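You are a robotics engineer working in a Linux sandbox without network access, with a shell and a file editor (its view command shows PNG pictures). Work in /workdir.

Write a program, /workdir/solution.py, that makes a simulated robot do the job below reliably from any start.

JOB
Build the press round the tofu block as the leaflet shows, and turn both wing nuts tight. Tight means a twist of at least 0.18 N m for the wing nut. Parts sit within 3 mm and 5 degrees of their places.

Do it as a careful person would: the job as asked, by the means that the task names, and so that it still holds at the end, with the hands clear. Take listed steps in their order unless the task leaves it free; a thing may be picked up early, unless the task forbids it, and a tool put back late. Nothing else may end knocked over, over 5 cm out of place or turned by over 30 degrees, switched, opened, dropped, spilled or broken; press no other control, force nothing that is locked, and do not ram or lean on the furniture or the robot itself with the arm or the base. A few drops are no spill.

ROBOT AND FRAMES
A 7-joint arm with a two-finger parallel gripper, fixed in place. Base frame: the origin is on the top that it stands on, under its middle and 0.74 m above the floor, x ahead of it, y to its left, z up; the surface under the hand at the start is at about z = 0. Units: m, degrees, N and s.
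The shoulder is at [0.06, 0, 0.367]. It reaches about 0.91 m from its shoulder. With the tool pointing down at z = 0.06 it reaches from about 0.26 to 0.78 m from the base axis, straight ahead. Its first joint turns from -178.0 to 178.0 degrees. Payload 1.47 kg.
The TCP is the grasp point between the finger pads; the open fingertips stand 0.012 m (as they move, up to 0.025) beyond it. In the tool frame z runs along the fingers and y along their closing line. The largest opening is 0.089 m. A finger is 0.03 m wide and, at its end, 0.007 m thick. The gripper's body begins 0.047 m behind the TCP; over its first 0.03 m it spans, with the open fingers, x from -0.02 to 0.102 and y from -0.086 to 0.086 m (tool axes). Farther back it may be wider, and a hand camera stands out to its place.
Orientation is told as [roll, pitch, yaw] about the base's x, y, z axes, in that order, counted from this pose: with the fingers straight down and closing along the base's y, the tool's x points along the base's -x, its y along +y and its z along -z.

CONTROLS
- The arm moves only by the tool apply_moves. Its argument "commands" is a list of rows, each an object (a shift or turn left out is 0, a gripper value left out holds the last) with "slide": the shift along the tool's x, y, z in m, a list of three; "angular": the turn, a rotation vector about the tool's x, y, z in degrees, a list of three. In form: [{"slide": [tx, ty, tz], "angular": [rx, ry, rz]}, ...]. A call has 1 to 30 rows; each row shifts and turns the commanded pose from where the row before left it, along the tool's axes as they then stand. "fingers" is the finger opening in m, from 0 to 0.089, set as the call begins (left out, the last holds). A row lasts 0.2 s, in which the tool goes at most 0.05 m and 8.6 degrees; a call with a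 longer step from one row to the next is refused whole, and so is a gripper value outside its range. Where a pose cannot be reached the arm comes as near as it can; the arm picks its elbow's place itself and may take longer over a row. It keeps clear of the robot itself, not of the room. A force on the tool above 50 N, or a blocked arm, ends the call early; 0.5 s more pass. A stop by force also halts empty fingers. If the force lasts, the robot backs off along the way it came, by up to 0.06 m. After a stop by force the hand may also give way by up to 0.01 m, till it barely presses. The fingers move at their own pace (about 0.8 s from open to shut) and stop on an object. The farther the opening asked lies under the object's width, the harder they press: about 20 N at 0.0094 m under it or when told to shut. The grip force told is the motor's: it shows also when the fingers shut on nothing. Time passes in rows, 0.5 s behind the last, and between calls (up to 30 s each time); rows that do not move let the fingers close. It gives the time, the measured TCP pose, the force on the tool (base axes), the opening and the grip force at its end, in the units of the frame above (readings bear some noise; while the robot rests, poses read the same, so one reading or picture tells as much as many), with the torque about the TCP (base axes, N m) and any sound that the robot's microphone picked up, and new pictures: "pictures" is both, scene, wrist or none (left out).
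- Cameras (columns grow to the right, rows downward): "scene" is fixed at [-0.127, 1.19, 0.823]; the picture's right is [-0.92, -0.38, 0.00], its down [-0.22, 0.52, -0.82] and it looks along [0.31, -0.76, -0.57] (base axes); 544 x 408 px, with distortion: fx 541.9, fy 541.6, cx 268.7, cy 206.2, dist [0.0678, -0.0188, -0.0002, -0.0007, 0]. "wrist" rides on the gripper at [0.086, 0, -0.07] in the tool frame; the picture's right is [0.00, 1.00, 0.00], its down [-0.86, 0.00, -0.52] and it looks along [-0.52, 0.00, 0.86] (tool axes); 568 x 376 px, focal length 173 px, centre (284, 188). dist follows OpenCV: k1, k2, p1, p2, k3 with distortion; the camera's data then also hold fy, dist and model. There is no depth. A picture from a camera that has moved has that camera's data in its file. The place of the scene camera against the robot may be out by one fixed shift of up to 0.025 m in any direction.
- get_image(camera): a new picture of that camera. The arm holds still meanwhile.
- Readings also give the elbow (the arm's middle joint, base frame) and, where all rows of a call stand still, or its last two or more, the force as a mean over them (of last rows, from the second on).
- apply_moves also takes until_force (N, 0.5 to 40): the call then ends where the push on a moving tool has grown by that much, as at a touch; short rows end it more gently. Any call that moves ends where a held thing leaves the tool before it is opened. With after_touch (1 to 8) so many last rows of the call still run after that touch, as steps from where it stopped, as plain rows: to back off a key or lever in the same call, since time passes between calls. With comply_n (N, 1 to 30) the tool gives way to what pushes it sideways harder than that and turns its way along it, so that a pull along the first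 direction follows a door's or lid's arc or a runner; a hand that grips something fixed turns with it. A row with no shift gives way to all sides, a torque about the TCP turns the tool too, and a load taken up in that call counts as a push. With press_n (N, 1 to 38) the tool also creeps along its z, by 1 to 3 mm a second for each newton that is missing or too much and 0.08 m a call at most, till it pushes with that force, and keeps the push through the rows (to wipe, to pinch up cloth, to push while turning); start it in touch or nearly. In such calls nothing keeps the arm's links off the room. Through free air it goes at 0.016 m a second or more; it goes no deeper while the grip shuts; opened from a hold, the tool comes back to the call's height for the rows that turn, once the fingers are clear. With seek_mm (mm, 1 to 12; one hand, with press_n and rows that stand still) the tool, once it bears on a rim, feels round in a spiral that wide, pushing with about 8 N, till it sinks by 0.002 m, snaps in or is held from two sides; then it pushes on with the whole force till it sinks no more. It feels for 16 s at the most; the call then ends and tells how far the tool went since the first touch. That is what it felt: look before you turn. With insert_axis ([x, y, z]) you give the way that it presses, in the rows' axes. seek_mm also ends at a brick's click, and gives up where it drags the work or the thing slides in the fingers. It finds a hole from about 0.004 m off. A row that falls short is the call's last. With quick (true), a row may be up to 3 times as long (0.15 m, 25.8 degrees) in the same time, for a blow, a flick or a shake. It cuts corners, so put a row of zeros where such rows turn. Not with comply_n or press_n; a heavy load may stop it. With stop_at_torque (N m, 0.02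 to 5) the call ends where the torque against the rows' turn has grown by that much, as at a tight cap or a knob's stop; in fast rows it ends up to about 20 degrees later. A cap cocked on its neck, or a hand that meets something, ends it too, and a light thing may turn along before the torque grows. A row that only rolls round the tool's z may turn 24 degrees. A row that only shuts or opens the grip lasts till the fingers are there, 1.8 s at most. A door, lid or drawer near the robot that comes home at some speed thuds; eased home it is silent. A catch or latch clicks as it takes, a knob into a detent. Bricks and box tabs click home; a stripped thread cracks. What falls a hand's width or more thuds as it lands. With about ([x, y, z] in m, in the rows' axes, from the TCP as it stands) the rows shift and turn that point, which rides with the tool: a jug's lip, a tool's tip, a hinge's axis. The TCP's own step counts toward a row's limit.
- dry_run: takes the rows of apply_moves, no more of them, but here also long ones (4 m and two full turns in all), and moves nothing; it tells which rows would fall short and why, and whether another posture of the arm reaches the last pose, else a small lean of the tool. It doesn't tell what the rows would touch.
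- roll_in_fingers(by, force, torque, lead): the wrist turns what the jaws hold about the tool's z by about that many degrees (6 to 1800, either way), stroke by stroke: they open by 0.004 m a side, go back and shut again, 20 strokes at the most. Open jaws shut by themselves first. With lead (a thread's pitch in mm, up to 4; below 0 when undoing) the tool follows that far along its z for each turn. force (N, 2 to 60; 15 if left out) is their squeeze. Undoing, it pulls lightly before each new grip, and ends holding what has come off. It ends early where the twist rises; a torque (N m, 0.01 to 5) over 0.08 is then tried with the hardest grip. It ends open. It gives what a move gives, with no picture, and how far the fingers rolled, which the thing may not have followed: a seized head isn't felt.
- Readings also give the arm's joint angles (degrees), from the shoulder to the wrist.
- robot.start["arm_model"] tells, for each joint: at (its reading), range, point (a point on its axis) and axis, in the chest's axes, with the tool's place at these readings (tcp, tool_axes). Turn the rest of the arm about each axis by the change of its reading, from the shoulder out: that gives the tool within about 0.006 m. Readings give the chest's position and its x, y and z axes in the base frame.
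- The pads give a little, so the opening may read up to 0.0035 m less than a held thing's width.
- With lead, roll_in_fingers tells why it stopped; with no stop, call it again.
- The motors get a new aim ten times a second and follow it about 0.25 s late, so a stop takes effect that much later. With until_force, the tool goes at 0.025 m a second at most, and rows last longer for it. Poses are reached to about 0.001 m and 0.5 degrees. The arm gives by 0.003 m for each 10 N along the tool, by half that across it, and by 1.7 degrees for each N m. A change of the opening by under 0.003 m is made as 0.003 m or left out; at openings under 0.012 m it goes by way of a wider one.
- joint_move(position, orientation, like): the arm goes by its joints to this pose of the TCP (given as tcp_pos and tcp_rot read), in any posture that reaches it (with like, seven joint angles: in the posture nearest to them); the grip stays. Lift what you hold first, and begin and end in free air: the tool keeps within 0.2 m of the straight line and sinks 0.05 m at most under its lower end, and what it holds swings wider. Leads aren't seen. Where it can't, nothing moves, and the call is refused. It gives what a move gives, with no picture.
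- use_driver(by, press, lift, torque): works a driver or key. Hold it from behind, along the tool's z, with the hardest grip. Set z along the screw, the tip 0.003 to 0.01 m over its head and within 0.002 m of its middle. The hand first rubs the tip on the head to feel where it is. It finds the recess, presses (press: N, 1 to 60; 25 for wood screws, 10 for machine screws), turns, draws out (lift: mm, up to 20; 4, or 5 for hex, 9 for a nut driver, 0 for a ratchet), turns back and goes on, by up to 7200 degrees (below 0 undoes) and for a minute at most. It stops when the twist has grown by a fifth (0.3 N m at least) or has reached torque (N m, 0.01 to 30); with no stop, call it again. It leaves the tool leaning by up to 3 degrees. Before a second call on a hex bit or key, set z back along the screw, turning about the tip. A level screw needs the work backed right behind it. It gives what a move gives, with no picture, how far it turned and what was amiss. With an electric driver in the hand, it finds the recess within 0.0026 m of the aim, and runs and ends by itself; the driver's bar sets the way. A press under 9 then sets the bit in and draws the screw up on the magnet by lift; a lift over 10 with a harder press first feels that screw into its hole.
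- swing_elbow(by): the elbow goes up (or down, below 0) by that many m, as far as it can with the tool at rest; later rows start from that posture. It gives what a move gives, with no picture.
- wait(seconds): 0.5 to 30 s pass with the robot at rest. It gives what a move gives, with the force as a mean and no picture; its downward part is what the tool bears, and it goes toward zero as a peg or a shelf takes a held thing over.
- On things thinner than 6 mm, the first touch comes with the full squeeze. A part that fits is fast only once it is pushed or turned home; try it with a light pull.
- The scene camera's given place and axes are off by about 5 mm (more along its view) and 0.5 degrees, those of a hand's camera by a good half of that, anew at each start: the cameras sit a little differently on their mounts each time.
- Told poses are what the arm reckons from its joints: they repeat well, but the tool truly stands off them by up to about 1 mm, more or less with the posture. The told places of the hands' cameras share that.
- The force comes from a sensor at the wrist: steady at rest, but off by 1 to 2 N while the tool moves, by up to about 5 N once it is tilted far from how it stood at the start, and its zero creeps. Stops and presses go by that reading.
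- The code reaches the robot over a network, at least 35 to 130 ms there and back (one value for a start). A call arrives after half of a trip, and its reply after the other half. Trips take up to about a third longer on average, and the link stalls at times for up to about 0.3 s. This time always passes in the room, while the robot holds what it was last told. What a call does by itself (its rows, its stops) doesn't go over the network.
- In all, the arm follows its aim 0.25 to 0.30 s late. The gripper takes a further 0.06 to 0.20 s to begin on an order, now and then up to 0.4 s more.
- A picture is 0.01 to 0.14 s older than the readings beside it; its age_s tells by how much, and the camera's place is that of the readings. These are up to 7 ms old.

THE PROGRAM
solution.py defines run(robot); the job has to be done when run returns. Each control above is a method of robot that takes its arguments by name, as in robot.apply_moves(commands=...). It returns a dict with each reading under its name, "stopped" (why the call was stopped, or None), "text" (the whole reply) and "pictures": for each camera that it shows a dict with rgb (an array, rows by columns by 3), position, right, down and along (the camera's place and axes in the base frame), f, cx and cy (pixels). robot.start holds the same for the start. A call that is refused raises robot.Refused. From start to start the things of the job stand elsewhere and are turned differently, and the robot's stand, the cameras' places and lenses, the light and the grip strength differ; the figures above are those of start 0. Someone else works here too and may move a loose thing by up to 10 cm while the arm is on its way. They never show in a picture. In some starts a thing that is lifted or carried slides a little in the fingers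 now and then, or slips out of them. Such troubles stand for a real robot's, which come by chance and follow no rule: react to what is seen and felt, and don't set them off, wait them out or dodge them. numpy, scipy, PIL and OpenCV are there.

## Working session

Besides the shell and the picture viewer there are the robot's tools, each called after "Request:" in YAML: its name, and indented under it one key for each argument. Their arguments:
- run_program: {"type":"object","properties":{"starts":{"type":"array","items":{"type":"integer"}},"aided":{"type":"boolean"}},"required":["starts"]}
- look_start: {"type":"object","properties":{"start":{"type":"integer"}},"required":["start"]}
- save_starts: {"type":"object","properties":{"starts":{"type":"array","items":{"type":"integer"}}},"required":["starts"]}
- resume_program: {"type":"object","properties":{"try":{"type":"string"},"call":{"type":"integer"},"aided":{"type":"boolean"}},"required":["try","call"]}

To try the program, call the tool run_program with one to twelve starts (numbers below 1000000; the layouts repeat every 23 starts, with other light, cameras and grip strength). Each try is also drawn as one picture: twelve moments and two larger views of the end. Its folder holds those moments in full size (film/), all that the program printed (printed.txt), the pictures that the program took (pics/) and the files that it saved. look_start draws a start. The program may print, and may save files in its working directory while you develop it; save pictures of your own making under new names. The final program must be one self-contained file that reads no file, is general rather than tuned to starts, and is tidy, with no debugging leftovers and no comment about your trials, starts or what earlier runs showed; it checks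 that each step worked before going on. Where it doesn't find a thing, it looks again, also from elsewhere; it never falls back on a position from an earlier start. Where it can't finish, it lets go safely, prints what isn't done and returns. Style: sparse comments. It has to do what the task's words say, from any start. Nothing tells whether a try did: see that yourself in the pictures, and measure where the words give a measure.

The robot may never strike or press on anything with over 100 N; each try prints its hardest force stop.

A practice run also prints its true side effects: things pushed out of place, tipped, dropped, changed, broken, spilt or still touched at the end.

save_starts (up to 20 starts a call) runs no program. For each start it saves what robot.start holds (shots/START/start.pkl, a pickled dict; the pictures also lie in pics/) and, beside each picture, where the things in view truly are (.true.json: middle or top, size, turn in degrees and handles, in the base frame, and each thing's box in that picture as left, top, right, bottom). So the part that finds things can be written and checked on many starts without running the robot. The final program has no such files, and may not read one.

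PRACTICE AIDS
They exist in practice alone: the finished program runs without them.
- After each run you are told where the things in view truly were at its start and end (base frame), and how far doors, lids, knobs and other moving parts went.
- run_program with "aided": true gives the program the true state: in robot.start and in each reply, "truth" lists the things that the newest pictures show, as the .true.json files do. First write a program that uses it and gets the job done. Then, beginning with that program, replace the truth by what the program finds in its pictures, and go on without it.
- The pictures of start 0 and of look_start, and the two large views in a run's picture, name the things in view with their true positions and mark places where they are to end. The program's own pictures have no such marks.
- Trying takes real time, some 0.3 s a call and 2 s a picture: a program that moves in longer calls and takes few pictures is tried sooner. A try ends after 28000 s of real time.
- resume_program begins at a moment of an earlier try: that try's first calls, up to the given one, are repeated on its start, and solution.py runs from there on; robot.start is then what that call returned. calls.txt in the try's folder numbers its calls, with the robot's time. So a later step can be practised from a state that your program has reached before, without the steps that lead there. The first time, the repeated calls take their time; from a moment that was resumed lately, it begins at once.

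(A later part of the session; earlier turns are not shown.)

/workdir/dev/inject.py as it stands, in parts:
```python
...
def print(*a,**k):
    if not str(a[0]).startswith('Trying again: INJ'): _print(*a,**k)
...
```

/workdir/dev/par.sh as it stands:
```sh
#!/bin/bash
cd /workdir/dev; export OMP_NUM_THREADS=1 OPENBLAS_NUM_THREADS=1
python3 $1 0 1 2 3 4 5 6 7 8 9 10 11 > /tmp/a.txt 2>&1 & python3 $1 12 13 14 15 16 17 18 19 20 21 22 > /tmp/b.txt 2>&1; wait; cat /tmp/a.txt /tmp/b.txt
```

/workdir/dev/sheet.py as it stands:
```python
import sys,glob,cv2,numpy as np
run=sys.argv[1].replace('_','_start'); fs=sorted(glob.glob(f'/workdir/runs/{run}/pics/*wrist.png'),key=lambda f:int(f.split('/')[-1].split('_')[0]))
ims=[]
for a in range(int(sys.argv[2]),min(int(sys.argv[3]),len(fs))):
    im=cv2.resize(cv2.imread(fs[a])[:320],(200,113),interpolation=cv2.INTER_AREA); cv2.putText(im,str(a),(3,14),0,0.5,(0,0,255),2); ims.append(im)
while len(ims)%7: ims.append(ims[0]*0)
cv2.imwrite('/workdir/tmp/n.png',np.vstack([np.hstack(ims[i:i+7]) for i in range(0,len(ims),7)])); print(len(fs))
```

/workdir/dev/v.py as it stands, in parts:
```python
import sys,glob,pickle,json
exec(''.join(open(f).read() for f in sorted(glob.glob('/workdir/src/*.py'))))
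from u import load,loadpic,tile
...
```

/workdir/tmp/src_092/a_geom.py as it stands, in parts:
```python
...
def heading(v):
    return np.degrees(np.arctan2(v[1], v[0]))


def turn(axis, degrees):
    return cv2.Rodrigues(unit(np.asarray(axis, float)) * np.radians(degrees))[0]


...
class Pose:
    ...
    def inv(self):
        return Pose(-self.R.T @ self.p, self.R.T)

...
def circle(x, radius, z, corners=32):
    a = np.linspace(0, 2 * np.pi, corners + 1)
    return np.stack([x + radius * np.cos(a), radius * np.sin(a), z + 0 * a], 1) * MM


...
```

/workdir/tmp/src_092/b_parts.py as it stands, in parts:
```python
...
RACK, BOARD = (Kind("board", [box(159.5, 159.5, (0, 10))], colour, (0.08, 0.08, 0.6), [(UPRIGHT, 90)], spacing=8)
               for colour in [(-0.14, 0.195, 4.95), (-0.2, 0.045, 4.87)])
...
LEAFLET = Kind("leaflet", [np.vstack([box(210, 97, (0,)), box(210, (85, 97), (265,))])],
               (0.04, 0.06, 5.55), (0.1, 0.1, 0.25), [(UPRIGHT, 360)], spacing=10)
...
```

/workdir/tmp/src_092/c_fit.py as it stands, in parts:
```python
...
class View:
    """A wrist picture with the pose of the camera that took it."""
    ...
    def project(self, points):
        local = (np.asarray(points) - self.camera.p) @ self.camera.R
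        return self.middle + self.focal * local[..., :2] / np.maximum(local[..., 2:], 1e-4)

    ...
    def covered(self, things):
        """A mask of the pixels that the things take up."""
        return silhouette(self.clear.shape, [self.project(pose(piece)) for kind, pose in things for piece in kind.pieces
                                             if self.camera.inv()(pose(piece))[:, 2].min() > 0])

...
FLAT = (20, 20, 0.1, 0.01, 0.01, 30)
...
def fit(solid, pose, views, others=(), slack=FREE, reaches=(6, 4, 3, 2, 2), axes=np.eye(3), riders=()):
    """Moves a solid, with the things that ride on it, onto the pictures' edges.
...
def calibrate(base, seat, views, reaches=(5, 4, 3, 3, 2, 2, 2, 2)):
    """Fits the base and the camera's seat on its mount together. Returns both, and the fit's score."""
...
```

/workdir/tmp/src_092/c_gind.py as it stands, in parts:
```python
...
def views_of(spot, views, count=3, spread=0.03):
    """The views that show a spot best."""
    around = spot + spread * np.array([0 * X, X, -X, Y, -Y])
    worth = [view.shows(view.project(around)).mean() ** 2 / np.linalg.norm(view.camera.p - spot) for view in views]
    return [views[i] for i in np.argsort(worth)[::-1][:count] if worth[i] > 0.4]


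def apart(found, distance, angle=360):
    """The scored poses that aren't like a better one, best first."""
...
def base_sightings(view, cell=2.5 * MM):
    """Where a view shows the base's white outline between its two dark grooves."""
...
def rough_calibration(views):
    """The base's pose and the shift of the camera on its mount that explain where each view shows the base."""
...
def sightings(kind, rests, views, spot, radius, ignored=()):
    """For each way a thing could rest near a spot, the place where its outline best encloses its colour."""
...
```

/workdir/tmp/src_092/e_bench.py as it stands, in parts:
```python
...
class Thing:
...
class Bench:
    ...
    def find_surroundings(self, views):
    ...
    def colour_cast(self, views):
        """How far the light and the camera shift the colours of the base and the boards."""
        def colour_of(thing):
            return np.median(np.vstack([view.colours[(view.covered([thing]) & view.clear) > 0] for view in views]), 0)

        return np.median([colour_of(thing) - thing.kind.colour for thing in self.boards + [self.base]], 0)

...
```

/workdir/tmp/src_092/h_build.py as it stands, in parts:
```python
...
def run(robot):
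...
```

```bash
cd /workdir && cat src/e_bench.py src/g_eyes.py
```

```text
# ---------------------------------------------------------------- what lies where

SURE = 0.3  # the score from which a fit counts


class Thing:
    def __init__(self, kind, pose):
        self.kind, self.pose = kind, pose

    def __iter__(self):
        return iter((self.kind, self.pose))

    top = property(lambda self: self.pose(self.kind.corners)[:, 2].max())


def clearance(points, things):
    return min(kind.distance(pose.inv()(points)).min() for kind, pose in things)


class Bench:
    def __init__(self, base):
        self.base = Thing(BASE, base)
        self.boards, self.fixtures, self.loose, self.seated = [], [Thing(ROBOT_STAND, Pose())], [], []
        self.leads = {kind: [] for kind in SEATS}  # scored poses at which missing parts were sighted from afar
        self.phantoms = []  # things that seemed to be there, but weren't from close by

    def things(self, but=None):
        return [t for t in [self.base] + self.fixtures + self.loose + self.seated if t is not but]

    def backdrop(self):
        """The things whose looks may pass for a part."""
        return [Thing(STUDS, self.base.pose)] + [thing for thing in self.fixtures if thing.kind is not HOLDERS]

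    def floor(self, points, margin=0.0):
        """The height of the table, board or base plate under the points. margin widens the latter two."""
        level = np.zeros(np.shape(points)[:-1])
        for kind, pose in self.boards + [self.base]:
            size = kind.pieces[0].max(0)
            within = np.all(np.abs(pose.inv()(points))[..., :2] < size[:2] + margin, axis=-1)
            level = np.where(within, size[2], level)
        return level

    def near_press(self, spot):
        return np.linalg.norm((self.base.pose.p - spot)[:2]) < 0.16

    def riders(self):
        return [(kind, self.base.pose.inv() @ pose) for kind, pose in self.seated]

    def fit_press(self, starts, views, hidden_by=()):
        """Follows the press by all its parts, then by the base's own edges. Returns how sure that is."""
        pose, score = best_fit(BASE, starts, views, hidden_by, FLAT, (5, 3, 2, 2), riders=self.riders())
        if score > SURE:
            self.move_base(pose.at_height(0))
            self.move_base(fit(*self.base, views, [*self.seated, *hidden_by], FLAT, (3, 2, 2))[0])
        return score

    def move_base(self, pose):
        for thing, (_, offset) in zip(self.seated, self.riders()):
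            thing.pose = pose @ offset
        self.base.pose = pose

    def find_surroundings(self, views):
        def best(kind, found):
            return max((fit(kind, pose, views_of(pose.p, views, 4, 0.15), slack=FLAT, reaches=(12, 9, 6, 4, 3, 2))
                        for _, pose in itertools.islice(apart(found, 0.03, 5), 25)),
                       key=lambda result: result[1], default=(None, 0))

        middle = self.base.pose.p
        for kind in RACK, BOARD:
            pose, score = best(kind, sightings(kind, kind.rests, views, middle, 0.5))
            self.boards += [Thing(kind, pose)] * int(score > SURE)
        facing = [(middle + turn(Z, yaw) @ (0.3 * Y), [(turn(Z, yaw), 1)]) for yaw in range(0, 360, 6)]
        pose, score = best(LEAFLET, [s for spot, rests in facing
                                     for s in sightings(LEAFLET, rests, views_of(spot, views, 4, 0.15), spot, 0.1)])
        self.fixtures += [Thing(BACKDROP, pose)] * int(score > SURE)

    def colour_cast(self, views):
        """How far the light and the camera shift the colours of the base and the boards."""
        def colour_of(thing):
            return np.median(np.vstack([view.colours[(view.covered([thing]) & view.clear) > 0] for view in views]), 0)

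        return np.median([colour_of(thing) - thing.kind.colour for thing in self.boards + [self.base]], 0)

    def read_rack(self, rack, views):
        """Finds which way round the rack lies, and the sides that stand in its holders."""
        ways = []
        for pose in (rack @ Pose(R=turn(Z, yaw)) for yaw in range(0, 360, 90)):
            holders = Thing(HOLDERS, pose)
            sides = [Thing(kind, kind.resting(pose @ seat(*at), at[2] * MM)) for kind, at in RACK_SLOTS]
            fits = [self.settle(*side, views_of(side.pose.p, views), [holders] + [s for s in sides if s is not side])
                    for side in sides]
            seen = [Thing(side.kind, place) for side, (score, place) in zip(sides, fits) if score > SURE]
            ways.append((sum(score for score, _ in fits), holders, seen))
        _, holders, seen = max(ways, key=lambda way: way[0])
        self.fixtures.append(holders)
        self.loose += seen

    def settle(self, kind, pose, views, others):
        """Fits a loose thing to the pictures, lying flat or propped up. Returns how sure that is, and the pose."""
        def nearest_other(pose):
            return clearance(pose(kind.surface[::5]), [t for t in others if t.kind not in (BACKDROP, ROBOT_STAND)])

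        def height(pose):
            points = pose(kind.surface)
            return (points[:, 2] - self.floor(points, -3 * MM)).min()

        if not views:
            return 0.0, pose
        levels = sorted(set(self.floor(pose(kind.corners * 1.15))) | {float(self.floor(pose.p))},
                        key=lambda level: level != self.floor(pose.p))
        slack = TIPPED if kind is NUT and pose.tilt > 45 else FLAT
        pose = right_way_up(kind, pose)
        flat = kind.levelled(pose)
        found, score = best_fit(kind, [kind.resting(flat, level) for level in levels], views, others, slack)
        if len(levels) > 1 or nearest_other(pose) < 0.01 or pose.angle(flat) > 20:
            propped, better = best_fit(kind, [pose, found], views, others, PROPPED, (6, 6, 4, 3, 2, 2))
            for _ in range(2):
                if height(propped) < -MM or nearest_other(propped) > 6 * MM:
                    lowered = views[-1].cast(propped.p[None], propped.p[2] - height(propped))[0]
                    propped, better = fit(kind, Pose(lowered, propped.R), views, others, TIPPED, (3, 2, 2))
            if better > score + 0.05 and -3 * MM < min(height(propped), max(nearest_other(propped), 0)) < 6 * MM:
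                found, score, slack = propped, better, TIPPED
        for axis in (unit(np.cross(Z, found.x)), found.x)[:1 + (kind is not BAR)] if kind.radius > 0.05 else ():
            starts = [found.shifted(step * MM * axis) for step in (0, -7, 7)]
            found, score = best_fit(kind, starts, views, others, slack, (4, 3, 2, 2))
        if kind is BAR:
            found, contrast = by_bores(found, views, others)
            found, score = fit(kind, found, views, others, slack, (3, 2, 2))
        else:
            contrast = colour_contrast(kind, found, views, lookalikes(kind, others), self.backdrop())
        return score * np.sqrt(np.clip(contrast / 0.45, 0, 1)), right_way_up(kind, found)

    def vacant(self, pose, but=None):
        """Whether a pose lies on or near the boards, and outside all known things."""
        middle = pose.p[None]
        return clearance(middle, self.boards + [self.base]) < 0.2 and clearance(middle, self.things(but)) > 2 * MM

    def candidates(self, kind, rests, views, spots, radius, but=None, tries=8):
        """Scored poses for things of a kind near the spots, best first."""
        others = self.things(but)
        found = [sighting for spot in spots for sighting in
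                 sightings(kind, rests, views_of(spot, views), spot, radius, lookalikes(kind, others))]
        likely = (pose for _, pose in apart(found, kind.radius / 2, 25) if self.vacant(pose, but))
        fitted = [self.settle(kind, pose, views_of(pose.p, views), others) for pose in itertools.islice(likely, tries)]
        return [(score, pose) for score, pose in fitted if score > SURE and self.vacant(pose, but)]

    def free_seats(self, kind):
        taken = [self.base.pose.inv() @ thing.pose for thing in self.seated if thing.kind is kind]
        return [seat for seat in SEATS[kind] if all(seat.distance(other) > 0.02 for other in taken)]

    def parts_left(self):
        return [kind for kind in SEATS for _ in self.free_seats(kind)]

    def seats_under(self, thing):
        """The free seat in which a part sits, if any. A nut may be anywhere on its thread."""
        kind, pose = thing.kind, self.base.pose.inv() @ thing.pose
        distance, angle = (2.4 * MM, 2) if kind is TOFU else (4.5 * MM, 4)
        if kind is NUT:
            pose = Pose(pose.p - Z * np.clip(pose.p[2] - SEATS[NUT][0].p[2], 0, 8 * MM), swing(Z, pose.z))
        return [seat for seat in self.free_seats(kind)
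                if seat.distance(pose) < distance and seat.angle(nearest_twin(kind, pose, seat)) < angle]

    def fit_in_seat(self, kind, seat, views, thing=None):
        """How sure it is that a part sits in or near a seat, and its pose."""
        others, starts = self.things(thing), [self.base.pose @ seat]
        if kind is NUT:
            starts = [starts[0] @ Pose(lift * MM * Z, turn(Z, yaw)) for lift in (0, 3, 7) for yaw in range(0, 180, 20)]
        if thing:
            starts += [kind.levelled(thing.pose).at_height(seat.p[2])] + [thing.pose] * (kind is not TOFU)
        pose, score = best_fit(kind, starts, views, others, FLAT if kind is TOFU else SEATED, (5, 3, 2, 2))
        if kind is not BAR:
            contrast = colour_contrast(kind, pose, views, lookalikes(kind, others), self.backdrop())
            score *= np.sqrt(np.clip(contrast / (0.15 if kind is SHORT_SIDE else 0.25), 0, 1))
        return score, pose

    def missing(self, kind):
        return len(SEATS[kind]) - sum(thing.kind is kind for thing in self.loose + self.seated)

    def on_floor(self, points):
        return np.column_stack([points[:, :2], self.floor(points)])

    def trust(self, kind, pose):
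        """A sighting counts less where an earlier one proved false, or where it may be of a known part."""
        return 0.7 ** sum(thing.kind is kind and thing.pose.distance(pose) < near
                          for things, near in ((self.phantoms, 0.015), (self.loose + self.seated, 0.03))
                          for thing in things)

    def follow_leads(self, sure):
        """Takes the missing parts to be at the best of their sightings, as far as these are sure enough."""
        for kind, leads in self.leads.items():
            for score, pose in apart([(score * self.trust(kind, pose), pose) for score, pose in leads], 0.02):
                seated = any((self.base.pose @ seat).distance(pose) < 0.015 for seat in self.free_seats(kind))
                if score > sure and self.missing(kind) and (seated or self.vacant(pose)):
                    self.loose.append(Thing(kind, pose))
                    leads[:] = [lead for lead in leads if lead[1].distance(pose) > 0.02]

    def rummage(self, kind, views, spot, radius, but=None):
        """Scored poses for things of a kind that may lie any way up near a spot, or on top of the press."""
        spots = self.on_floor(level_grid(spot, 0, radius * 0.6, int(radius > 0.06)).reshape(-1, 3))
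        found = self.candidates(kind, kind.rests, views, spots, min(radius, 0.06), but, 14)
        levels = [0.005]
        if self.base.pose.distance(Pose(spot * [1, 1, 0])) < radius + 0.12:
            levels += [BASE_TOP * MM, *{round(thing.top / 0.02) * 0.02 for thing in self.seated}]
        for level in levels:
            found += self.candidates(kind, TUMBLES, views, [np.append(spot[:2], level)], radius, but, 14)
        return found

    def take_stock(self, views, sure):
        """Looks for the parts that aren't accounted for: on the boards first, then farther round them."""
        grid = level_grid(self.base.pose.p, 0, 0.12, 7).reshape(-1, 3)
        distance = np.min([np.linalg.norm(grid - pose.p, axis=1) for _, pose in self.boards + [self.base]], axis=0)
        for spots in self.on_floor(grid[distance < 0.22]), self.on_floor(grid[distance < 0.4]):
            for kind in filter(self.missing, SEATS):
                self.leads[kind] += self.candidates(kind, kind.rests, views, spots, 0.06, tries=14 * self.missing(kind))
            self.follow_leads(sure)


# ---------------------------------------------------------------- getting about and looking

LOW, HIGH = 0.1, 0.185  # travelling heights: over the loose parts, and over the studs too
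SEARCHES = (80, 0.6), (30, 0.5), (130, 0.4)  # rounds: the side to look from, and how sure a sighting has to be
SELF_MARGIN = 0.05  # how far the robot keeps the hand from its stand when it moves by the joints


class Scout:
    """Moves the hand through free air, and keeps the model of the bench up to date from its camera."""

    def __init__(self, robot):
        self.robot, self.arm, self.bench = robot, Arm(robot), None
        self.mount, self.colour_cast = Pose(), 0  # the camera's errors
        self.trail, self.agenda = [], []  # where parts were lost, and the looks still to be taken for them

    def room(self):
        return Room(self.bench or Bench(Pose(-X)))

    def look(self):
        picture = self.robot.get_image(camera="wrist")["pictures"]["wrist"]
        u, _, v = np.linalg.svd(np.stack([picture[axis] for axis in ("right", "down", "along")], 1))
        view = View(picture, Pose(picture["position"], u @ v) @ self.mount, self.arm.pose, self.arm.opening)
        view.colours -= self.colour_cast
        return view

    def hand(self):
        return np.vstack([finger_skin(round(self.arm.opening / MM)), HOUSING])[::3]

    def outline(self):
        """Points all over the hand and its load, in the tool's frame."""
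        return self.hand()

    def aloft(self, tool, level=HIGH):
        above = overhead(tool, level - (self.outline() @ tool.R[2]).min())
        return above.shifted(outward(above.p) * max(0, SELF_MARGIN - ROBOT_STAND.distance(above(self.hand())).min()))

    def rise(self, level=HIGH):
        arm = self.arm
        for sidestep in 0, 0, 4 * MM:
            top = self.aloft(arm.aim, level)
            if arm.aim.p[2] > top.p[2] - 5 * MM:
                return
            start = arm.aim.shifted(sidestep * outward(top.p))
            clear = start.at_height(max(start.p[2], top.p[2] - (level - LOW)))
            if arm.follow(steps(start, clear, 0.02) + steps(clear, self.aloft(start, level), 0.02)):
                return
        raise Failed(f"the hand can't be lifted ({arm.stopped})")

    def risk(self, route):
        """How near a way by the joints takes the hand to things, or how far astray; 0 where it is safe."""
        room, outline = self.room(), self.outline()
        tools = [tool_at(q) for a, b in zip(route, route[1:])
                 for q in np.linspace(a, b, int(np.abs(b - a).max() / 2) + 6)]
        ends, gaps = (tools[0], tools[-1]), [room.gap(tool(outline)) for tool in tools]
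        tight = min(gaps[0], gaps[-1]) - min(gaps)
        wide = max(min(tool.p[2] - 0.33, reach_of(tool.p) - 0.5) for tool in tools)
        low = min(tool.p[2] for tool in ends) - 0.015 - min(tool.p[2] for tool in tools)
        tipped = max(tool.z[2] for tool in tools) - max(tool.z[2] for tool in ends) - 0.4
        return 10 * tight + max(wide, 0) + max(low, 0) + max(tipped, 0)

    def travel(self, goal, *then, inertia=0.3, level=HIGH):
        """Goes to a pose over the top of everything, in a posture that also suits the poses that come next."""
        arm, above = self.arm, self.aloft(goal, level)
        self.rise(level)
        stations = [above, goal, *then]
        path = [above] + [tool for a, b in zip(stations, stations[1:]) for tool in steps(a, b, 0.06, 50)]
        joints = posture_for(path, arm.joints, inertia)
        safe = not self.risk([arm.joints, joints])
        cramped = min(self.room().gap(tool(self.outline())) for tool in (arm.aim, above)) < 8 * MM
        if level < HIGH and (cramped or not safe):
            return self.travel(goal, *then, inertia=inertia)
        detours = (sorted(joint_routes(arm.joints, joints), key=self.risk)[rank][1:] for rank in range(3))
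        if not (safe and arm.swing_to(joints) or any(all(map(arm.swing_to, detour)) for detour in detours)):
            raise Failed("the arm finds no way there")
        if goal.distance(above) > MM:
            arm.move(goal, 0.025)

    def look_at(self, spot, side, height=0.25, aside=0):
        """A view from above a spot, or from beside it, with the camera turned by about side degrees from outward."""
        room, outline, azimuth = self.room(), self.outline(), np.clip(heading(spot - SHOULDER), -125, 90)
        radii, yaws, options = np.arange(0.22, 0.67, 0.04), side + np.arange(-60, 61, 30), []
        for radius, yaw, offset in itertools.product(radii, yaws, {-aside, aside}):
            camera = around_shoulder(azimuth, radius, height)
            tool = pointing_down(camera + turn(Z, azimuth + yaw) @ [-0.05, offset, 0], azimuth + yaw)
            astray = abs(radius - reach_of(spot)) * 20 + abs(yaw - side) / 90
            cramped = room.gap(tool(outline)) < 0.01
            options.append((room.cost(tool, WIDE_OPEN) + astray + 10 * cramped, tool))
        self.travel(min(options, key=first)[1])
        return self.look()

    def sweep(self, side):
        """Views of the whole table, from an arc round the robot."""
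        self.rise()
        self.arm.grip(WIDE_OPEN)
        azimuths, views = range(90, -121, -35), []
        for azimuth in azimuths if heading(self.arm.aim.p - SHOULDER) > -15 else azimuths[::-1]:
            self.travel(pointing_down(around_shoulder(azimuth, 0.36, 0.32), azimuth + side) @ Pose(R=turn(Y, 12)))
            views.append(self.look())
        return views

    def study_base(self, guess, from_afar):
        """Looks at the base from several sides, which also tells how the camera sits on its mount."""
        azimuth, views = heading(guess.p - SHOULDER), []
        across = azimuth + (heading(guess.y) - azimuth + 90) % 180 - 90
        for side in sorted([azimuth - 100, azimuth + 100], key=lambda s: -abs(s - across)) + [across]:
            self.travel(pointing_down(guess.p + 0.19 * Z, side))
            views.append(self.look())
        base, mount, score = calibrate(*rough_calibration(views), from_afar + views)
        if score > 0.5:
            self.arm.move(self.arm.aim.at_height(0.19).shifted(base.p - guess.p), fingers=0.04)
            self.arm.move(self.arm.aim.at_height(0.11), 0.02)
            base, self.mount, _ = calibrate(base, mount, from_afar + views + [self.look()])
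            self.bench = Bench(base)

    def survey(self):
        views = []
        for side in 70, -70:
            views += self.sweep(side)
            for _, guess in itertools.islice(apart([s for view in views for s in base_sightings(view)], 0.05), 2):
                self.study_base(guess, views_of(guess.p, views, 3, 0.1))
                if self.bench:
                    for view in views:
                        view.camera = view.camera @ self.mount
                    return self.survey_boards(views)
        raise Failed("the base of the press wasn't found")

    def survey_boards(self, views):
        self.bench.find_surroundings(views)
        self.colour_cast = self.bench.colour_cast(views)
        for view in views:
            view.colours -= self.colour_cast
        self.rise()
        self.arm.grip(WIDE_OPEN)
        for kind, pose in self.bench.boards:
            aside = 0.07 * unit(np.cross(Z, pose.p - SHOULDER))
            views += [self.look_at(pose.p + sign * aside, sign * 70) for sign in SIGNS]
            if kind is RACK:
                self.bench.read_rack(pose, views)
        self.bench.take_stock(views, 0.5)
        self.bench.follow_leads(0.4)

    def track_base(self, view, hidden_by=()):
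        starts = [self.bench.base.pose @ Pose(8 * MM * way) for way in (0 * X, X, -X, Y, -Y)]
        return self.bench.fit_press(starts, [view], hidden_by)

    def search_base(self, load=()):
        """Finds the press anew, looking past what the hand holds. From straight above the bar would hide it."""
        bench, base, aside = self.bench, self.bench.base.pose, 0.15 * any(kind is BAR for kind, _ in load)
        for sides in (-80, 80), (-30, 30, 120):
            views = [self.look_at(base.p, side, 0.28, aside) for side in sides]
            guesses = list(itertools.islice(apart(press_sightings(base, bench.riders(), views), 5 * MM, 2), 5))
            for view in views:
                view.clear &= ~view.covered([(kind, view.tool @ pose) for kind, pose in load])
            if bench.fit_press([base, *map(second, guesses)], views) > SURE:
                return
        raise Failed("the base can't be made out")

    def recognise(self, thing, views):
        """Brings a loose part's pose up to date."""
        kind, bench, others = thing.kind, self.bench, self.bench.things(thing)
        found = [bench.settle(kind, thing.pose, views, others)]
        if kind is NUT:
            found += bench.candidates(kind, kind.rests, views, bench.on_floor(thing.pose.p[None]), 0.02, thing)
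        if max(found, key=first)[0] < 0.5:
            found += bench.rummage(kind, views, thing.pose.p, 0.02, thing)
        score, pose = max(found, key=first)
        if score < SURE or fit(kind, pose, views[-1:], others, reaches=(2, 2))[1] < 0.8 * SURE:
            raise Lost(f"the {kind.name} isn't where it was")
        thing.pose = nearest_twin(kind, pose, thing.pose)
        return score

    def look_round(self, spot, side):
        """Checks the loose parts near a spot, and looks there for those that are missing."""
        bench, views = self.bench, [self.look_at(spot, side - 160), self.look_at(spot, side)]
        for thing in [thing for thing in bench.loose if np.linalg.norm((thing.pose.p - spot)[:2]) < 0.15]:
            score, pose = bench.settle(*thing, views, bench.things(thing))
            if score > 0.4:
                thing.pose = pose
            else:
                bench.loose.remove(thing)
        for kind in filter(bench.missing, SEATS):
            bench.leads[kind] += bench.rummage(kind, views, spot, 0.16)
            if kind is bench.parts_left()[0] and bench.near_press(spot):
                seated = [bench.fit_in_seat(kind, seat, views) for seat in bench.free_seats(kind)]
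                bench.leads[kind] += [(score + 0.1, pose) for score, pose in seated if score > 0.4]

    def plan_search(self):
        """Starts afresh: where parts were lost, then the press and the boards, then the whole table (None)."""
        bench = self.bench
        places = [(0, Pose(p).at_height(0)) for p in self.trail + [t.pose.p for t in [bench.base] + bench.boards]]
        spots = [pose.p for _, pose in apart(places, 0.07)]
        self.agenda = [(spot, side, sure) for side, sure in SEARCHES for spot in [None, *spots]][1:] + [(None, 0, SURE)]
        bench.leads = {kind: [] for kind in SEATS}

    def find(self, kind):
        """The loose parts of a kind. Those that are missing are searched for."""
        bench = self.bench
        while self.agenda:
            spot, side, sure = self.agenda[0]
            bench.follow_leads(sure)
            if not bench.missing(kind) or (spot is None and any(thing.kind is kind for thing in bench.loose)):
                break
            self.agenda.pop(0)
            with contextlib.suppress(Failed):
                if spot is None:
                    views = self.sweep(side - 100) + [self.look_at(pose.p, side) for _, pose in bench.boards]
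                    bench.take_stock(views, sure)
                else:
                    self.look_round(spot, side)
        bench.follow_leads(0.45)
        parts = [thing for thing in bench.loose if thing.kind is kind]
        if not parts:
            raise Failed(f"the {kind.name} wasn't found")
        return parts
```

```bash
cd /workdir && python3 dev/sheet.py 092_215 0 42; ls dev | tr '\n' ' '; cat runs/092_start215/pics/$(ls runs/092_start215/pics | grep wrist.json | sed -n 3p); cat dev/trace.py
```

```text
227
ba.py barsearch.py cal.pkl cal1.npy common.py dragtest.py drop.py e1.py e2.py e3.py e31.py e32.py e33.py e34.py e35.py e36.py e4.py e5.py e6.py e60.py e7.py e8.py e9.py endcheck.py forces.py grips.py inject.py k1.py k2.py k3.py k4.py leaf.py lg.sh lib0.py lib1.py m1.py m2.py moved.py ng2.py nutgrip.py nuts.pkl par.sh pv.py rec.py rep.py rs.py rsm.py rv.py seq.sh sheet.py slips.py sm.sh st.py sub.py t1.py t10.py t11.py t12.py t13.py t14.py t15.py t16.py t17.py t18.py t19.py t2.py t20.py t21.py t22.py t23.py t24.py t25.py t26.py t27.py t28.py t29.py t3.py t30.py t31.py t32.py t33.py t34.py t35.py t36.py t37.py t38.py t39.py t4.py t40.py t41.py t42.py t43.py t44.py t45.py t46.py t47.py t48.py t49.py t5.py t50.py t51.py t52.py t53.py t54.py t55.py t56.py t57.py t58.py t6.py t60.py t61.py t62.py t63.py t64.py t65.py t66.py t67.py t68.py t69.py t7.py t8.py t9.py tightcheck.py tofu2.py tofu_only.py tofus.py trace.py u.py v.py x0.py {"position": [0.2265, 0.3512, 0.4065], "right": [0.8186, 0.5743, -0.0018], "down": [0.5438, -0.774, 0.3245], "along": [0.1851, -0.2667, -0.9459], "f": 172.6, "cx": 284.0, "cy": 188.0, "age_s": 0.041}
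import time as _t, traceback as _tb
_N0=[0]; _B=[None]; _V=[]; _depth=[0]
def _fmt(a):
    if isinstance(a,Pose): return show(a)
    if isinstance(a,Thing): return f'{getattr(a.kind,"name","?")} {show(a.pose)}'
    if isinstance(a,Kind): return a.name
    if isinstance(a,(float,np.floating)): return f'{a:.4g}'
    if isinstance(a,(int,str,bool,np.ndarray,np.bool_,type(None))): return str(a)
    if isinstance(a,tuple): return '('+', '.join(map(_fmt,a))+')'
    return '.'
_N={'tofu':'tofu block','lid':'press lid','bar':'press bar','collar':'black collar','wing nut':'wing nut','long side':'long mould side','short side':'short mould side','base':'tofu press base'}
_LAST={}
def _tr(th):
    T=[t for t in _LAST.get('truth') or [] if t['name']==_N.get(th.kind.name)]
    if not T: return ''
    t=min(T,key=lambda t:np.linalg.norm(th.pose.p-t['centre']))
    return f" TRUE d {((th.pose.p-t['centre'])*1000).round(1)} yaw {t['yaw']} tilt {t['tilt']}"
def _wrap(cls,name):
    f=getattr(cls,name)
    def g(self,*a,**k):
        _B[0]=self; ind=' '*_depth[0]; short=name in('recognise','inspect_grip','confirm','track_base')
        if not short: log(ind+'>',name,*[_fmt(x) for x in a],f'call {_LAST["n"]}')
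        if name in('mount_part','insert','screw_down','line_up','take','put_down','tighten','approach','recover','inspect_press'): _S[(_LAST['n'],name)]=_full(self,a)
        _depth[0]+=1
        try: r=f(self,*a,**k)
        except Exception as e: log(ind+'!',name,repr(e)[:200]); raise
        finally: _depth[0]-=1
        if name in('recognise',): log(ind+'=',name,_fmt(r),_fmt(a[0]),_tr(a[0]),f'v{len(_V)-1}')
        if name=='confirm': log(ind+'=',name,_fmt(r),show(self.bench.base.pose.inv()@a[0].pose),_tr(a[0]),f'v{len(_V)-1}')
        if name=='inspect_grip': log(ind+'=',name,_fmt(r),'vs grasp',show(self.grasp.tool@self.in_hand),_tr(self.held),f'v{len(_V)-1}')
        if name in('search_base','track_base'): log(ind+'=',name,_fmt(r),show(self.bench.base.pose),_tr(self.bench.base))
        if name in('survey_boards',):
            log(ind+'   cast',self.colour_cast)
            for t in self.bench.loose: log(ind+'   ',_fmt(t))
        if name=='look_round':
            for k,l in self.bench.leads.items():
                for s,p in list(apart(l,0.02))[:3]*bool(self.bench.missing(k)): log(ind+'= lead',f'{s:.2f}',_fmt(Thing(k,p)),_tr(Thing(k,p)),f'v{len(_V)-1}')
        if _V and name in('recognise','inspect_grip','track_base','confirm'): _V[-1]['after']=_state(self)
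        return r
    setattr(cls,name,g)
_S={}
_KN={id(v):k for k,v in globals().items() if isinstance(v,Solid)}
def _pp(p): return p and (p.p.tolist(),p.R.tolist())
def _full(s,a):
    b=s.bench; L=lambda ts:[(_KN[id(t.kind)],_pp(t.pose)) for t in ts]; g=s.grasp
    return dict(base=_pp(b.base.pose),boards=L(b.boards),fixtures=L(b.fixtures),loose=L(b.loose),seated=L(b.seated),mount=_pp(s.mount),cast=np.float64(s.colour_cast).tolist(),aim=_pp(s.arm.aim),
        held=b.loose.index(s.held) if s.held in b.loose else None,in_hand=_pp(s.in_hand),grasp=g and (_pp(g.tool),float(g.width),float(g.opening),bool(g.direct)),seat=[_pp(x) for x in a if isinstance(x,Pose)])
def _restore(s,d):
    L=lambda ts:[Thing(globals()[k.replace("LEAFLET","BACKDROP")],Pose(*p)) for k,p in ts]; b=s.bench=Bench(Pose(*d['base']))
    b.boards,b.fixtures,b.loose,b.seated=L(d['boards']),L(d['fixtures']),L(d['loose']),L(d['seated']); s.mount=Pose(*d['mount']); s.colour_cast=np.array(d.get('cast',0)); s.arm.aim=Pose(*d['aim'])
    if d['held'] is not None:
        s.held=b.loose[d['held']]; s.in_hand=Pose(*d['in_hand']); t,w,o,n=d['grasp']; s.grasp=Grasp(Pose(*t),w/MM,(o-w)/MM,0,n)
    _B[0]=s
    return [Pose(*p) for p in d['seat']]
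def _state(s): return s.bench and [(t.kind.name,t.pose.p,t.pose.R,t is getattr(s,'held',None)) for t in [s.bench.base]+s.bench.loose+s.bench.seated]
for _c in (Scout,)+tuple(Builder.__mro__[:-2]):
    for _n in list(_c.__dict__):
        if callable(_c.__dict__[_n]) and _n not in('__init__','risk','planner','look','rise','room','outline','hand','carry','come_close','finish','aloft','aim_at','check_grip','awkwardness','holding','height_over','release','withdraw','touch_down','parts_left','present_grasp','plan_search'): _wrap(_c,_n)
_look=Scout.look
def _lk(s):
    v=_look(s); h=getattr(s,'in_hand',None)
    _V.append(dict(png=cv2.imencode('.png',v.rgb)[1],f=v.focal,c=v.middle+0.5,cam=(v.camera.p,v.camera.R),tool=(v.tool.p,v.tool.R),w=v.opening,before=_state(s),cast=s.colour_cast,in_hand=h and (h.p,h.R),truth=_LAST.get('truth'))); return v
Scout.look=_lk
class _R:
    def __init__(s,r): s.r=r; s.start=r.start; s.Refused=r.Refused; _LAST['n']=_N0[0]
    def __getattr__(s,n):
        def f(**k):
            _LAST['n']+=1
            try: r=getattr(s.r,n)(**k)
            except s.Refused as e: _LAST['n']-=1; log('   refused',n,e,np.round(k.get('like',0))); raise
            if n=='get_image': _LAST['truth']=r.get('truth')
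            if n=='joint_move': log(' '*_depth[0]+'  j',_LAST['n'],'t',r['clock'],(np.array(r['tcp_pos'])*1000).round(),np.round(k['like']),np.round(np.subtract(r['joint angles'],k['like'])),'w',round(r['gripper_width']*1000,1),'g',r['gripper_force'],(r['stopped'] or '')[:60],*[l for l in r['text'].split('\n') if 'heard' in l])
            if n=='apply_moves':
                c=k['commands']; o={a:round(float(b),4) if isinstance(b,float) else b for a,b in k.items() if a not in('commands','insert_axis')}
                extra=[l for l in r['text'].split('\n') if 'sound' in l.lower() or 'heard' in l.lower() or 'note' in l.lower() or 'first touch' in l]
                log(' '*_depth[0]+'  m',_LAST['n'],len(c),(np.sum([x['slide'] for x in c],0)*1000).round(1),o,'t',r['clock'],(np.array(r['tcp_pos'])*1000).round(1),r['tcp_rot'],'w',round(r['gripper_width']*1000,1),'g',r['gripper_force'],'F',r['ft_force'],'T',r['ft_torque'],(r['stopped'] or '')[:60],*[l[-32:] if 'first touch' in l else l for l in extra])
            return r
        return f
_run=run
def run(robot):
    t=_t.process_time()
    try: _run(_R(robot))
    except Exception: print(_tb.format_exc()[-900:])
    print('cpu',round(_t.process_time()-t),'pics',len(_V))
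    pickle.dump(_V,open('views.pkl','wb')); pickle.dump(_S,open('states.pkl','wb'))
```

View /workdir/tmp/n.png

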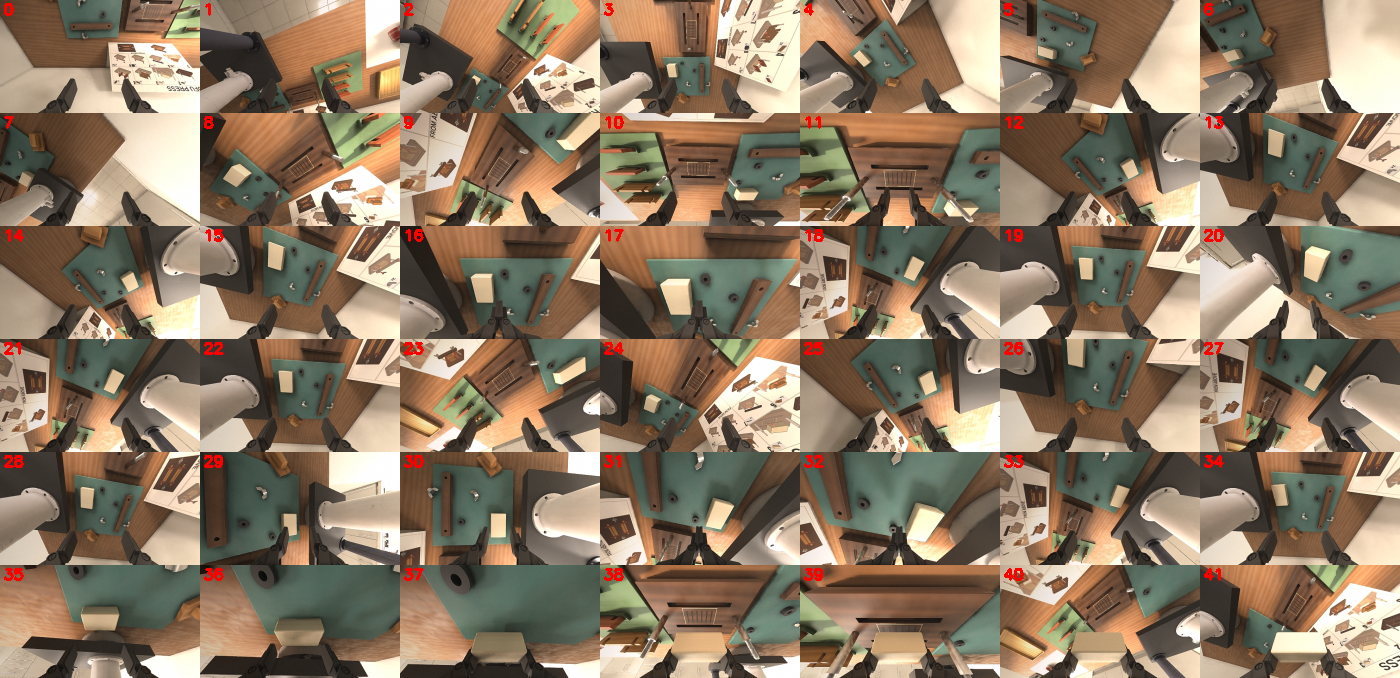

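```bash
cd /workdir && cat dev/rep.py | head -40; cat dev/common.py; cat dev/t69.py | head -40; sed -n '/^BOARD\|^RACK\|^LEAFLET\|^BACKDROP\|^ROBOT_STAND\|^HOLDERS/,+1p' src/b_parts.py; sed -n '/^class Kind/,/^def /p' src/b_parts.py; nproc
```

```text
"compact report on runs"
import sys,glob,re
for f in sorted(sum([glob.glob(f'/workdir/runs/{r}_*/log.txt') for r in sys.argv[1:]],[]),key=lambda f:(f[14:17],int(re.search(r'start(\d+)',f)[1]))):
    L=open(f).read().split('\n'); out=[]; n='0'; last=''
    for l in L:
        w=l.split()
        if not w: continue
        if w[0] in 'mj' and len(w)>2: n=w[1]
        if l.startswith('> mount_part'): out.append('|'+l[13:15]+n)
        if 'seek_mm' in l: out.append('s' if 'sank' in l else 'S')
        if '> put_down' in l: out.append('p')
        if 'DROPPED' in l: out.append(f'(DROP {n})')
        if '> push' in l: out.append('>')
        if 'heard' in l or 'thud' in l: out.append(f'(snd {n})')
        if '= confirm' in l: out.append('+')
        if 'left the tool' in l and 'fingers' not in l and w[0] in 'mj': out.append(f'(left {n})')
        if w[0]=='!' and l.split('(',1)[1]+n!=last: last=l.split('(',1)[1]+n; out.append(f' !{w[1]}@{n} ')
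    print(f[14:-8].replace('start',''),''.join(out))

import pickle
np.set_printoptions(suppress=True,linewidth=200,precision=4)
def show(p): return f"{(p.p*1000).round(1)} rpy {Rotation.from_matrix(p.R).as_euler('xyz',degrees=True).round(1)}"
TRUTH={}
def note(r):
    t=r.get('truth') or []
    for n in set(x['name'] for x in t):
        new=[x for x in t if x['name']==n]
        old=[o for o in TRUTH.get(n,[]) if all(np.linalg.norm(np.subtract(o['centre'],x['centre']))>0.005 for x in new)]
        TRUTH[n]=(new+old)[:2 if n in('wing nut','black collar') or 'side' in n else 1]
LOG=open('log.txt','w') if __name__!='__main__' else None
def log(*a): print(*a,file=LOG,flush=True)

def wrap(d): return (d + 180) % 360 - 180
from rv import *
from st import states,bench_of
import re
from multiprocessing import Pool
by={}
for f in sorted(glob.glob('/workdir/runs/0[3-8]*/states.pkl')):
    S=pickle.load(open(f,'rb'))
    if S and glob.glob(f.replace("states","views")) and min(k[0] for k in S)<60 and any(k[1]=='screw_down' for k in S): by[int(re.search(r'start(\d+)',f).group(1))]=f.split('/')[-2].replace('start','')
def tint(b,views):
    return np.median([np.median(np.vstack([v.colours[v.covered([t])&v.clear>0] for v in views]),0)-t.kind.colour for t in b.boards+[b.base]],0).astype(np.float32)
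def one(s):
    V=rviews(by[s]); d=list(states(by[s]).values())[0]; b=bench_of(d); out={}
    vs=[mk(x) for x in V[:7]+V[11:15]]
    for v in vs[:7]: v.camera=v.camera@Pose(*d['mount'])
    t=tint(b,vs[:7]); raw=[v.colours for v in vs]
    for name,off in ('none',0*t),('model',t),('mean',t-np.float32([.031,.012,.05])),('cool',t+np.float32([.015,.015,0])):
        for v,r in zip(vs,raw): v.colours=r-off
        for th in b.loose: out.setdefault((name,th.kind.name),[]).append(colour_contrast(*th,views_of(th.pose.p,vs),lookalikes(th.kind,b.things(th)),b.backdrop()))
    return out
with Pool(2) as P: R=P.map(one,sorted(by))
for k in SEATS:
    print(k.name,*[f"{n} {np.percentile(sum((r.get((n,k.name),[]) for r in R),[]),[0,10,50]).round(2)}" for n in('none','mean','model','cool')])
RACK, BOARD = (Kind("board", [box(159.5, 159.5, (0, 10))], colour, (0.08, 0.08, 0.6), [(UPRIGHT, 90)], spacing=8)
               for colour in [(-0.14, 0.195, 4.95), (-0.2, 0.045, 4.87)])
RACK_SLOTS = list(zip([LONG_SIDE, LONG_SIDE, SHORT_SIDE, SHORT_SIDE], [(20, y, 10) for y in (-115, -40, 35, 110)]))
HOLDERS = Solid([box(kind.high[0] / MM + 5, 10, (0, 12)) + np.array(at) * MM for kind, at in RACK_SLOTS], spacing=0.1)
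LEAFLET = Kind("leaflet", [np.vstack([box(210, 97, (0,)), box(210, (85, 97), (265,))])],
               (0.04, 0.06, 5.55), (0.1, 0.1, 0.25), [(UPRIGHT, 360)], spacing=10)
BACKDROP = Solid([np.vstack([box(224, 102, (0,)), box(224, (80, 102), (269,))]), box(1500, (85, 400), (0, 1500))],
                 spacing=1)  # the leaflet, with a margin, and the wall behind it
ROBOT_STAND = Solid([box(141, (-134, 219), (75, 100)), box((-23, 143), 36, (100, 430)), box((-5, 125), 80, (100, 430)),
                     box((-135, -75), (140, 200), (100, 900))], spacing=0.1)
class Kind(Solid):
    """A solid with its colour (log red/green, log green/blue, log green), that colour's spread,
    and the ways it can rest: each an orientation and the turn after which it looks the same."""

    def __init__(self, name, pieces, colour, spread, rests, lines=(), spacing=2.5):
        super().__init__(pieces, lines, spacing * MM)
        self.name, self.colour, self.spread, self.rests = name, colour, spread, rests
        self.radius = np.linalg.norm(self.corners, axis=1).max()

    def surface(self):
        return np.vstack([skin(piece, min(self.radius / 15, 2.5 * MM)) for piece in self.pieces])

    def twins(self):
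        """The turns about its own axis after which it looks the same."""
        return [turn(Z, yaw) for yaw in range(0, 360, self.rests[0][1])]

    def likeness(self, colours):
        return np.exp(-(((colours - self.colour) / self.spread) ** 2).sum(-1) / 2)

    def resting(self, pose, level):
        return pose.shifted(Z * (level - pose(self.corners)[:, 2].min()))

    def levelled(self, pose):
        """The nearest pose in which it rests on level ground."""
        up = max((pose.R @ twin @ rest[2] for rest, _ in self.rests for twin in self.twins), key=lambda up: up[2])
        return pose.turned(swing(up, Z), pose.p)


BASE = Kind("base", [box(120, 80, (0, BASE_TOP))] + [cylinder(s * STUD_X, 7, BASE_TOP, 104) for s in SIGNS]
            + [cylinder(s * STUD_X, 3.7, 104, STUD_TOP - 0.3) for s in SIGNS],
            (0.16, 0.12, 4.66), (0.08, 0.07, 0.3), [(UPRIGHT, 180)],
            BASE_PRINT + [(rectangle(75.5, span(s, 30.5, 41.5), BASE_TOP), STEP) for s in SIGNS], 4)
TOFU = Kind("tofu", [box(43.6, 27.6, 17.7)], (0.04, 0.13, 5.5), (0.08, 0.09, 0.4), [(UPRIGHT, 180), (ON_SIDE, 180)])
LONG_SIDE = Kind("long side", [box(75, 5, (-31, 4)), box(46.5, 5, (4, 31))]
                 + [box(span(s, 57.5, 75), 5, (4, 31)) for s in SIGNS],
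                 (0.26, 0.39, 4.9), (0.09, 0.1, 0.55), [(UPRIGHT, 180), (ON_SIDE, 360)])
SHORT_SIDE = Kind("short side", [box(55, 5, (0, 27)), box(30.5, 5, (-27, 0))]
                  + [box(span(s, 41.5, 55), 5, (-27, 0)) for s in SIGNS],
                  (0.46, 0.27, 4.55), (0.1, 0.11, 0.55), [(UPRIGHT, 180), (ON_SIDE, 360)])
LID = Kind("lid", [box(46, 30, (-20, -8)), box(27.3, 12.7, (-8, 19.7))],
           (0.26, 0.37, 4.9), (0.09, 0.1, 0.55), [(UPRIGHT, 180)])
BAR = Kind("bar", [box(118, 15, 8)], (0.2, 0.15, 4.45), (0.09, 0.08, 0.3), [(UPRIGHT, 180), (ON_SIDE, 180)],
           bores((-STUD_X, STUD_X), 4.6, (-8, 8)), 3)
COLLAR = Kind("collar", [cylinder(0, 12, -6, 6)], (0.0, 0.01, 4.3), (0.07, 0.07, 0.35),
              [(UPRIGHT, 1), (ON_SIDE, 180)], bores((0,), 4.3, (-6, 6)))
NUT = Kind("wing nut", [cylinder(0, 9, -11, 2)] + [wing(s) for s in SIGNS], (0.02, 0.04, 5.2), (0.07, 0.07, 0.55),
           [(UPRIGHT, 180)] + [(ON_SIDE @ turn(Z, roll), 360) for roll in (-21, 0, 21)] + [(turn(X, 127), 360)],
           bores((0,), 4, (-11, 2)), 1.8)
RACK, BOARD = (Kind("board", [box(159.5, 159.5, (0, 10))], colour, (0.08, 0.08, 0.6), [(UPRIGHT, 90)], spacing=8)
               for colour in [(-0.14, 0.195, 4.95), (-0.2, 0.045, 4.87)])
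REVERSIBLE = TOFU, BAR, COLLAR
RACK_SLOTS = list(zip([LONG_SIDE, LONG_SIDE, SHORT_SIDE, SHORT_SIDE], [(20, y, 10) for y in (-115, -40, 35, 110)]))
HOLDERS = Solid([box(kind.high[0] / MM + 5, 10, (0, 12)) + np.array(at) * MM for kind, at in RACK_SLOTS], spacing=0.1)
LEAFLET = Kind("leaflet", [np.vstack([box(210, 97, (0,)), box(210, (85, 97), (265,))])],
               (0.04, 0.06, 5.55), (0.1, 0.1, 0.25), [(UPRIGHT, 360)], spacing=10)
BACKDROP = Solid([np.vstack([box(224, 102, (0,)), box(224, (80, 102), (269,))]), box(1500, (85, 400), (0, 1500))],
                 spacing=1)  # the leaflet, with a margin, and the wall behind it
STUDS = Solid(BASE.pieces[1:], spacing=0.1)
ROBOT_STAND = Solid([box(141, (-134, 219), (75, 100)), box((-23, 143), 36, (100, 430)), box((-5, 125), 80, (100, 430)),
                     box((-135, -75), (140, 200), (100, 900))], spacing=0.1)


def right_way_up(kind, pose):
2
```

```bash
cd /workdir && cat dev/rv.py | head -20; cat > dev/sv.py <<'E'
"survey replay from the saved pictures of a run"
import sys,glob,json,os
os.environ['OMP_NUM_THREADS']=os.environ['OPENBLAS_NUM_THREADS']='1'
exec(''.join(open(f).read() for f in sorted(glob.glob('/workdir/src/*.py'))))
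np.set_printoptions(suppress=True,linewidth=200,precision=3)
cv2.setNumThreads(1)
def show(p): return f"{(p.p*1000).round(0)} {heading(p.x):.0f}"
CAM=Pose([0.086,0,-0.07],np.array([[0,1,0],[-.857,0,-.515],[-.515,0,.857]]).T)
def pics(run): return sorted(glob.glob(f'/workdir/runs/{run.replace("_","_start")}/pics/*wrist.png'))
def load(f,mount=Pose(),w=0.089):
    j=json.load(open(f[:-3]+'json')); j['rgb']=cv2.imread(f)[...,::-1].copy()
    u,_,v=np.linalg.svd(np.stack([j[a] for a in('right','down','along')],1)); cam=Pose(j['position'],u@v)
    return View(j,cam@mount,cam@CAM.inv(),w)
def calibrated(run):
    c=f'/workdir/tmp/cal_{run}.npy'; fs=pics(run)
    if not os.path.exists(c):
        V=[load(f) for f in fs[1:11]]+[load(fs[11],w=0.04)]
        guess=next(apart([s for v in V[:7] for s in base_sightings(v)],0.05))[1]; far=views_of(guess.p,V[:7],3,0.1)
        base,mount,score=calibrate(*rough_calibration(V[7:10]),far+V[7:10]); base,mount,_=calibrate(base,mount,far+V[7:])
        np.save(c,np.vstack([base.p,base.R,mount.p,mount.R]))
    a=np.load(c); base,mount=Pose(a[0],a[1:4]),Pose(a[4],a[5:])
    return base,mount,[load(f,mount) for f in fs[1:8]]
def draw(views,things,out='/workdir/tmp/n.png',cols=3,scale=0.8):
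    ims=[]
    for v in views:
        im=v.rgb[...,::-1].copy()
        for k,p in things:
            P=p(k.points); P=P[v.camera.inv()(P)[:,2]>0]
            for x,y in v.project(P).round().astype(int): cv2.circle(im,(int(np.clip(x,-99,999)),int(np.clip(y,-99,999))),1,(255,0,255),-1)
        ims.append(cv2.resize(im,None,fx=scale,fy=scale,interpolation=cv2.INTER_AREA))
    while len(ims)%cols: ims.append(ims[0]*0)
    cv2.imwrite(out,np.vstack([np.hstack(ims[i:i+cols]) for i in range(0,len(ims),cols)]))
E
cat > dev/t70.py <<'E'
from sv import *
base,mount,V=calibrated('092_215'); print(show(base),show(mount))
b=Bench(base); b.find_surroundings(V)
for t in b.boards+b.fixtures: print('rack' if t.kind is RACK else 'board' if t.kind is BOARD else 'fix',show(t.pose))
print(b.colour_cast(V))
for kind,tp in (RACK,Pose([.313,.581,0],turn(Z,0))),(BOARD,Pose([.311,-.034,0],turn(Z,1))):
    p,s=fit(kind,tp,views_of(tp.p,V,4,.15),slack=FLAT); print('true',show(p),s,np.median(np.vstack([v.colours[(v.covered([(kind,p)])&v.clear)>0] for v in V]),0),kind.colour)
    for s,p in list(apart(sightings(kind,kind.rests,V,base.p,0.5),0.03,5))[:4]:
        q,r=fit(kind,p,views_of(p.p,V,4,.15),slack=FLAT,reaches=(12,9,6,4,3,2)); print('  ',round(s,2),show(p),show(q),round(r,2))
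draw(V[:6],b.boards+[b.base]+[Thing(LEAFLET,t.pose) for t in b.fixtures[1:]])
E
cd dev && python3 t70.py
```

```text
from v import *
BYNAME={k.name:k for k in list(SEATS)+[BASE]}
def rviews(run): return pickle.load(open(sorted(glob.glob(f'/workdir/runs/{run}*/views.pkl'))[0] if '_' not in run else f'/workdir/runs/{run.replace("_","_start")}/views.pkl','rb'))
def mk(x):
    v=View(dict(rgb=cv2.imdecode(x['png'],1),f=x['f'],cx=x['c'][0],cy=x['c'][1]),Pose(*x['cam']),Pose(*x['tool']),x['w']); v.colours-=x.get('cast',0); return v
def items(x,key='after'): return [(BYNAME[n],Pose(p,R)) for n,p,R,h in x.get(key) or x['before'] or []]
if __name__=='__main__':
    ims=[]; sc=float(sys.argv[1])
    for a in sys.argv[2:]:
        if not a.lstrip('-').isdigit() or a.startswith('0') and len(a)>1: V=rviews(a); continue
        x=V[abs(int(a))]; im=draw(mk(x),[] if a[0]=='-' else items(x),sc); cv2.putText(im,a,(3,18),0,0.6,(0,0,255),2); ims.append(im)
    cv2.imwrite('/workdir/tmp/n.png',tile(ims,1 if len(ims)==1 else 2 if len(ims)<=4 or sc>1 else 3))
[351. 279.   0.] 89 [ 3. -1. -5.] 0
rack [309. -34.  -0.] 1
board [309. -34.  -0.] 1
fix [0. 0. 0.] 0
fix [600. 281.   0.] -91
[ 0.079  0.057 -0.162]
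true [312. 583.  -0.] 0 0.7406601805269027 [-0.071  0.307  5.093] (-0.14, 0.195, 4.95)
   0.28 [303. -33.   0.] 0 [309. -34.  -0.] 1 0.67
   0.25 [311. -33.   0.] 7 [309. -34.  -0.] 1 0.67
   0.22 [311. -25.   0.] 82 [309. -34.  -0.] 91 0.67
   0.16 [319. -25.   0.] 15 [318. -26.   0.] 14 0.21
true [309. -34.  -0.] 1 0.6672240807886954 [-0.12   0.103  4.708] (-0.2, 0.045, 4.87)
   0.29 [303. -25.   0.] 0 [309. -34.  -0.] 1 0.67
   0.26 [311. -33.   0.] 7 [309. -34.  -0.] 1 0.67
   0.24 [319. -25.   0.] 82 [309. -34.  -0.] 91 0.67
   0.18 [335. -17.   0.] 75 [323. -20.   0.] 81 0.2
```

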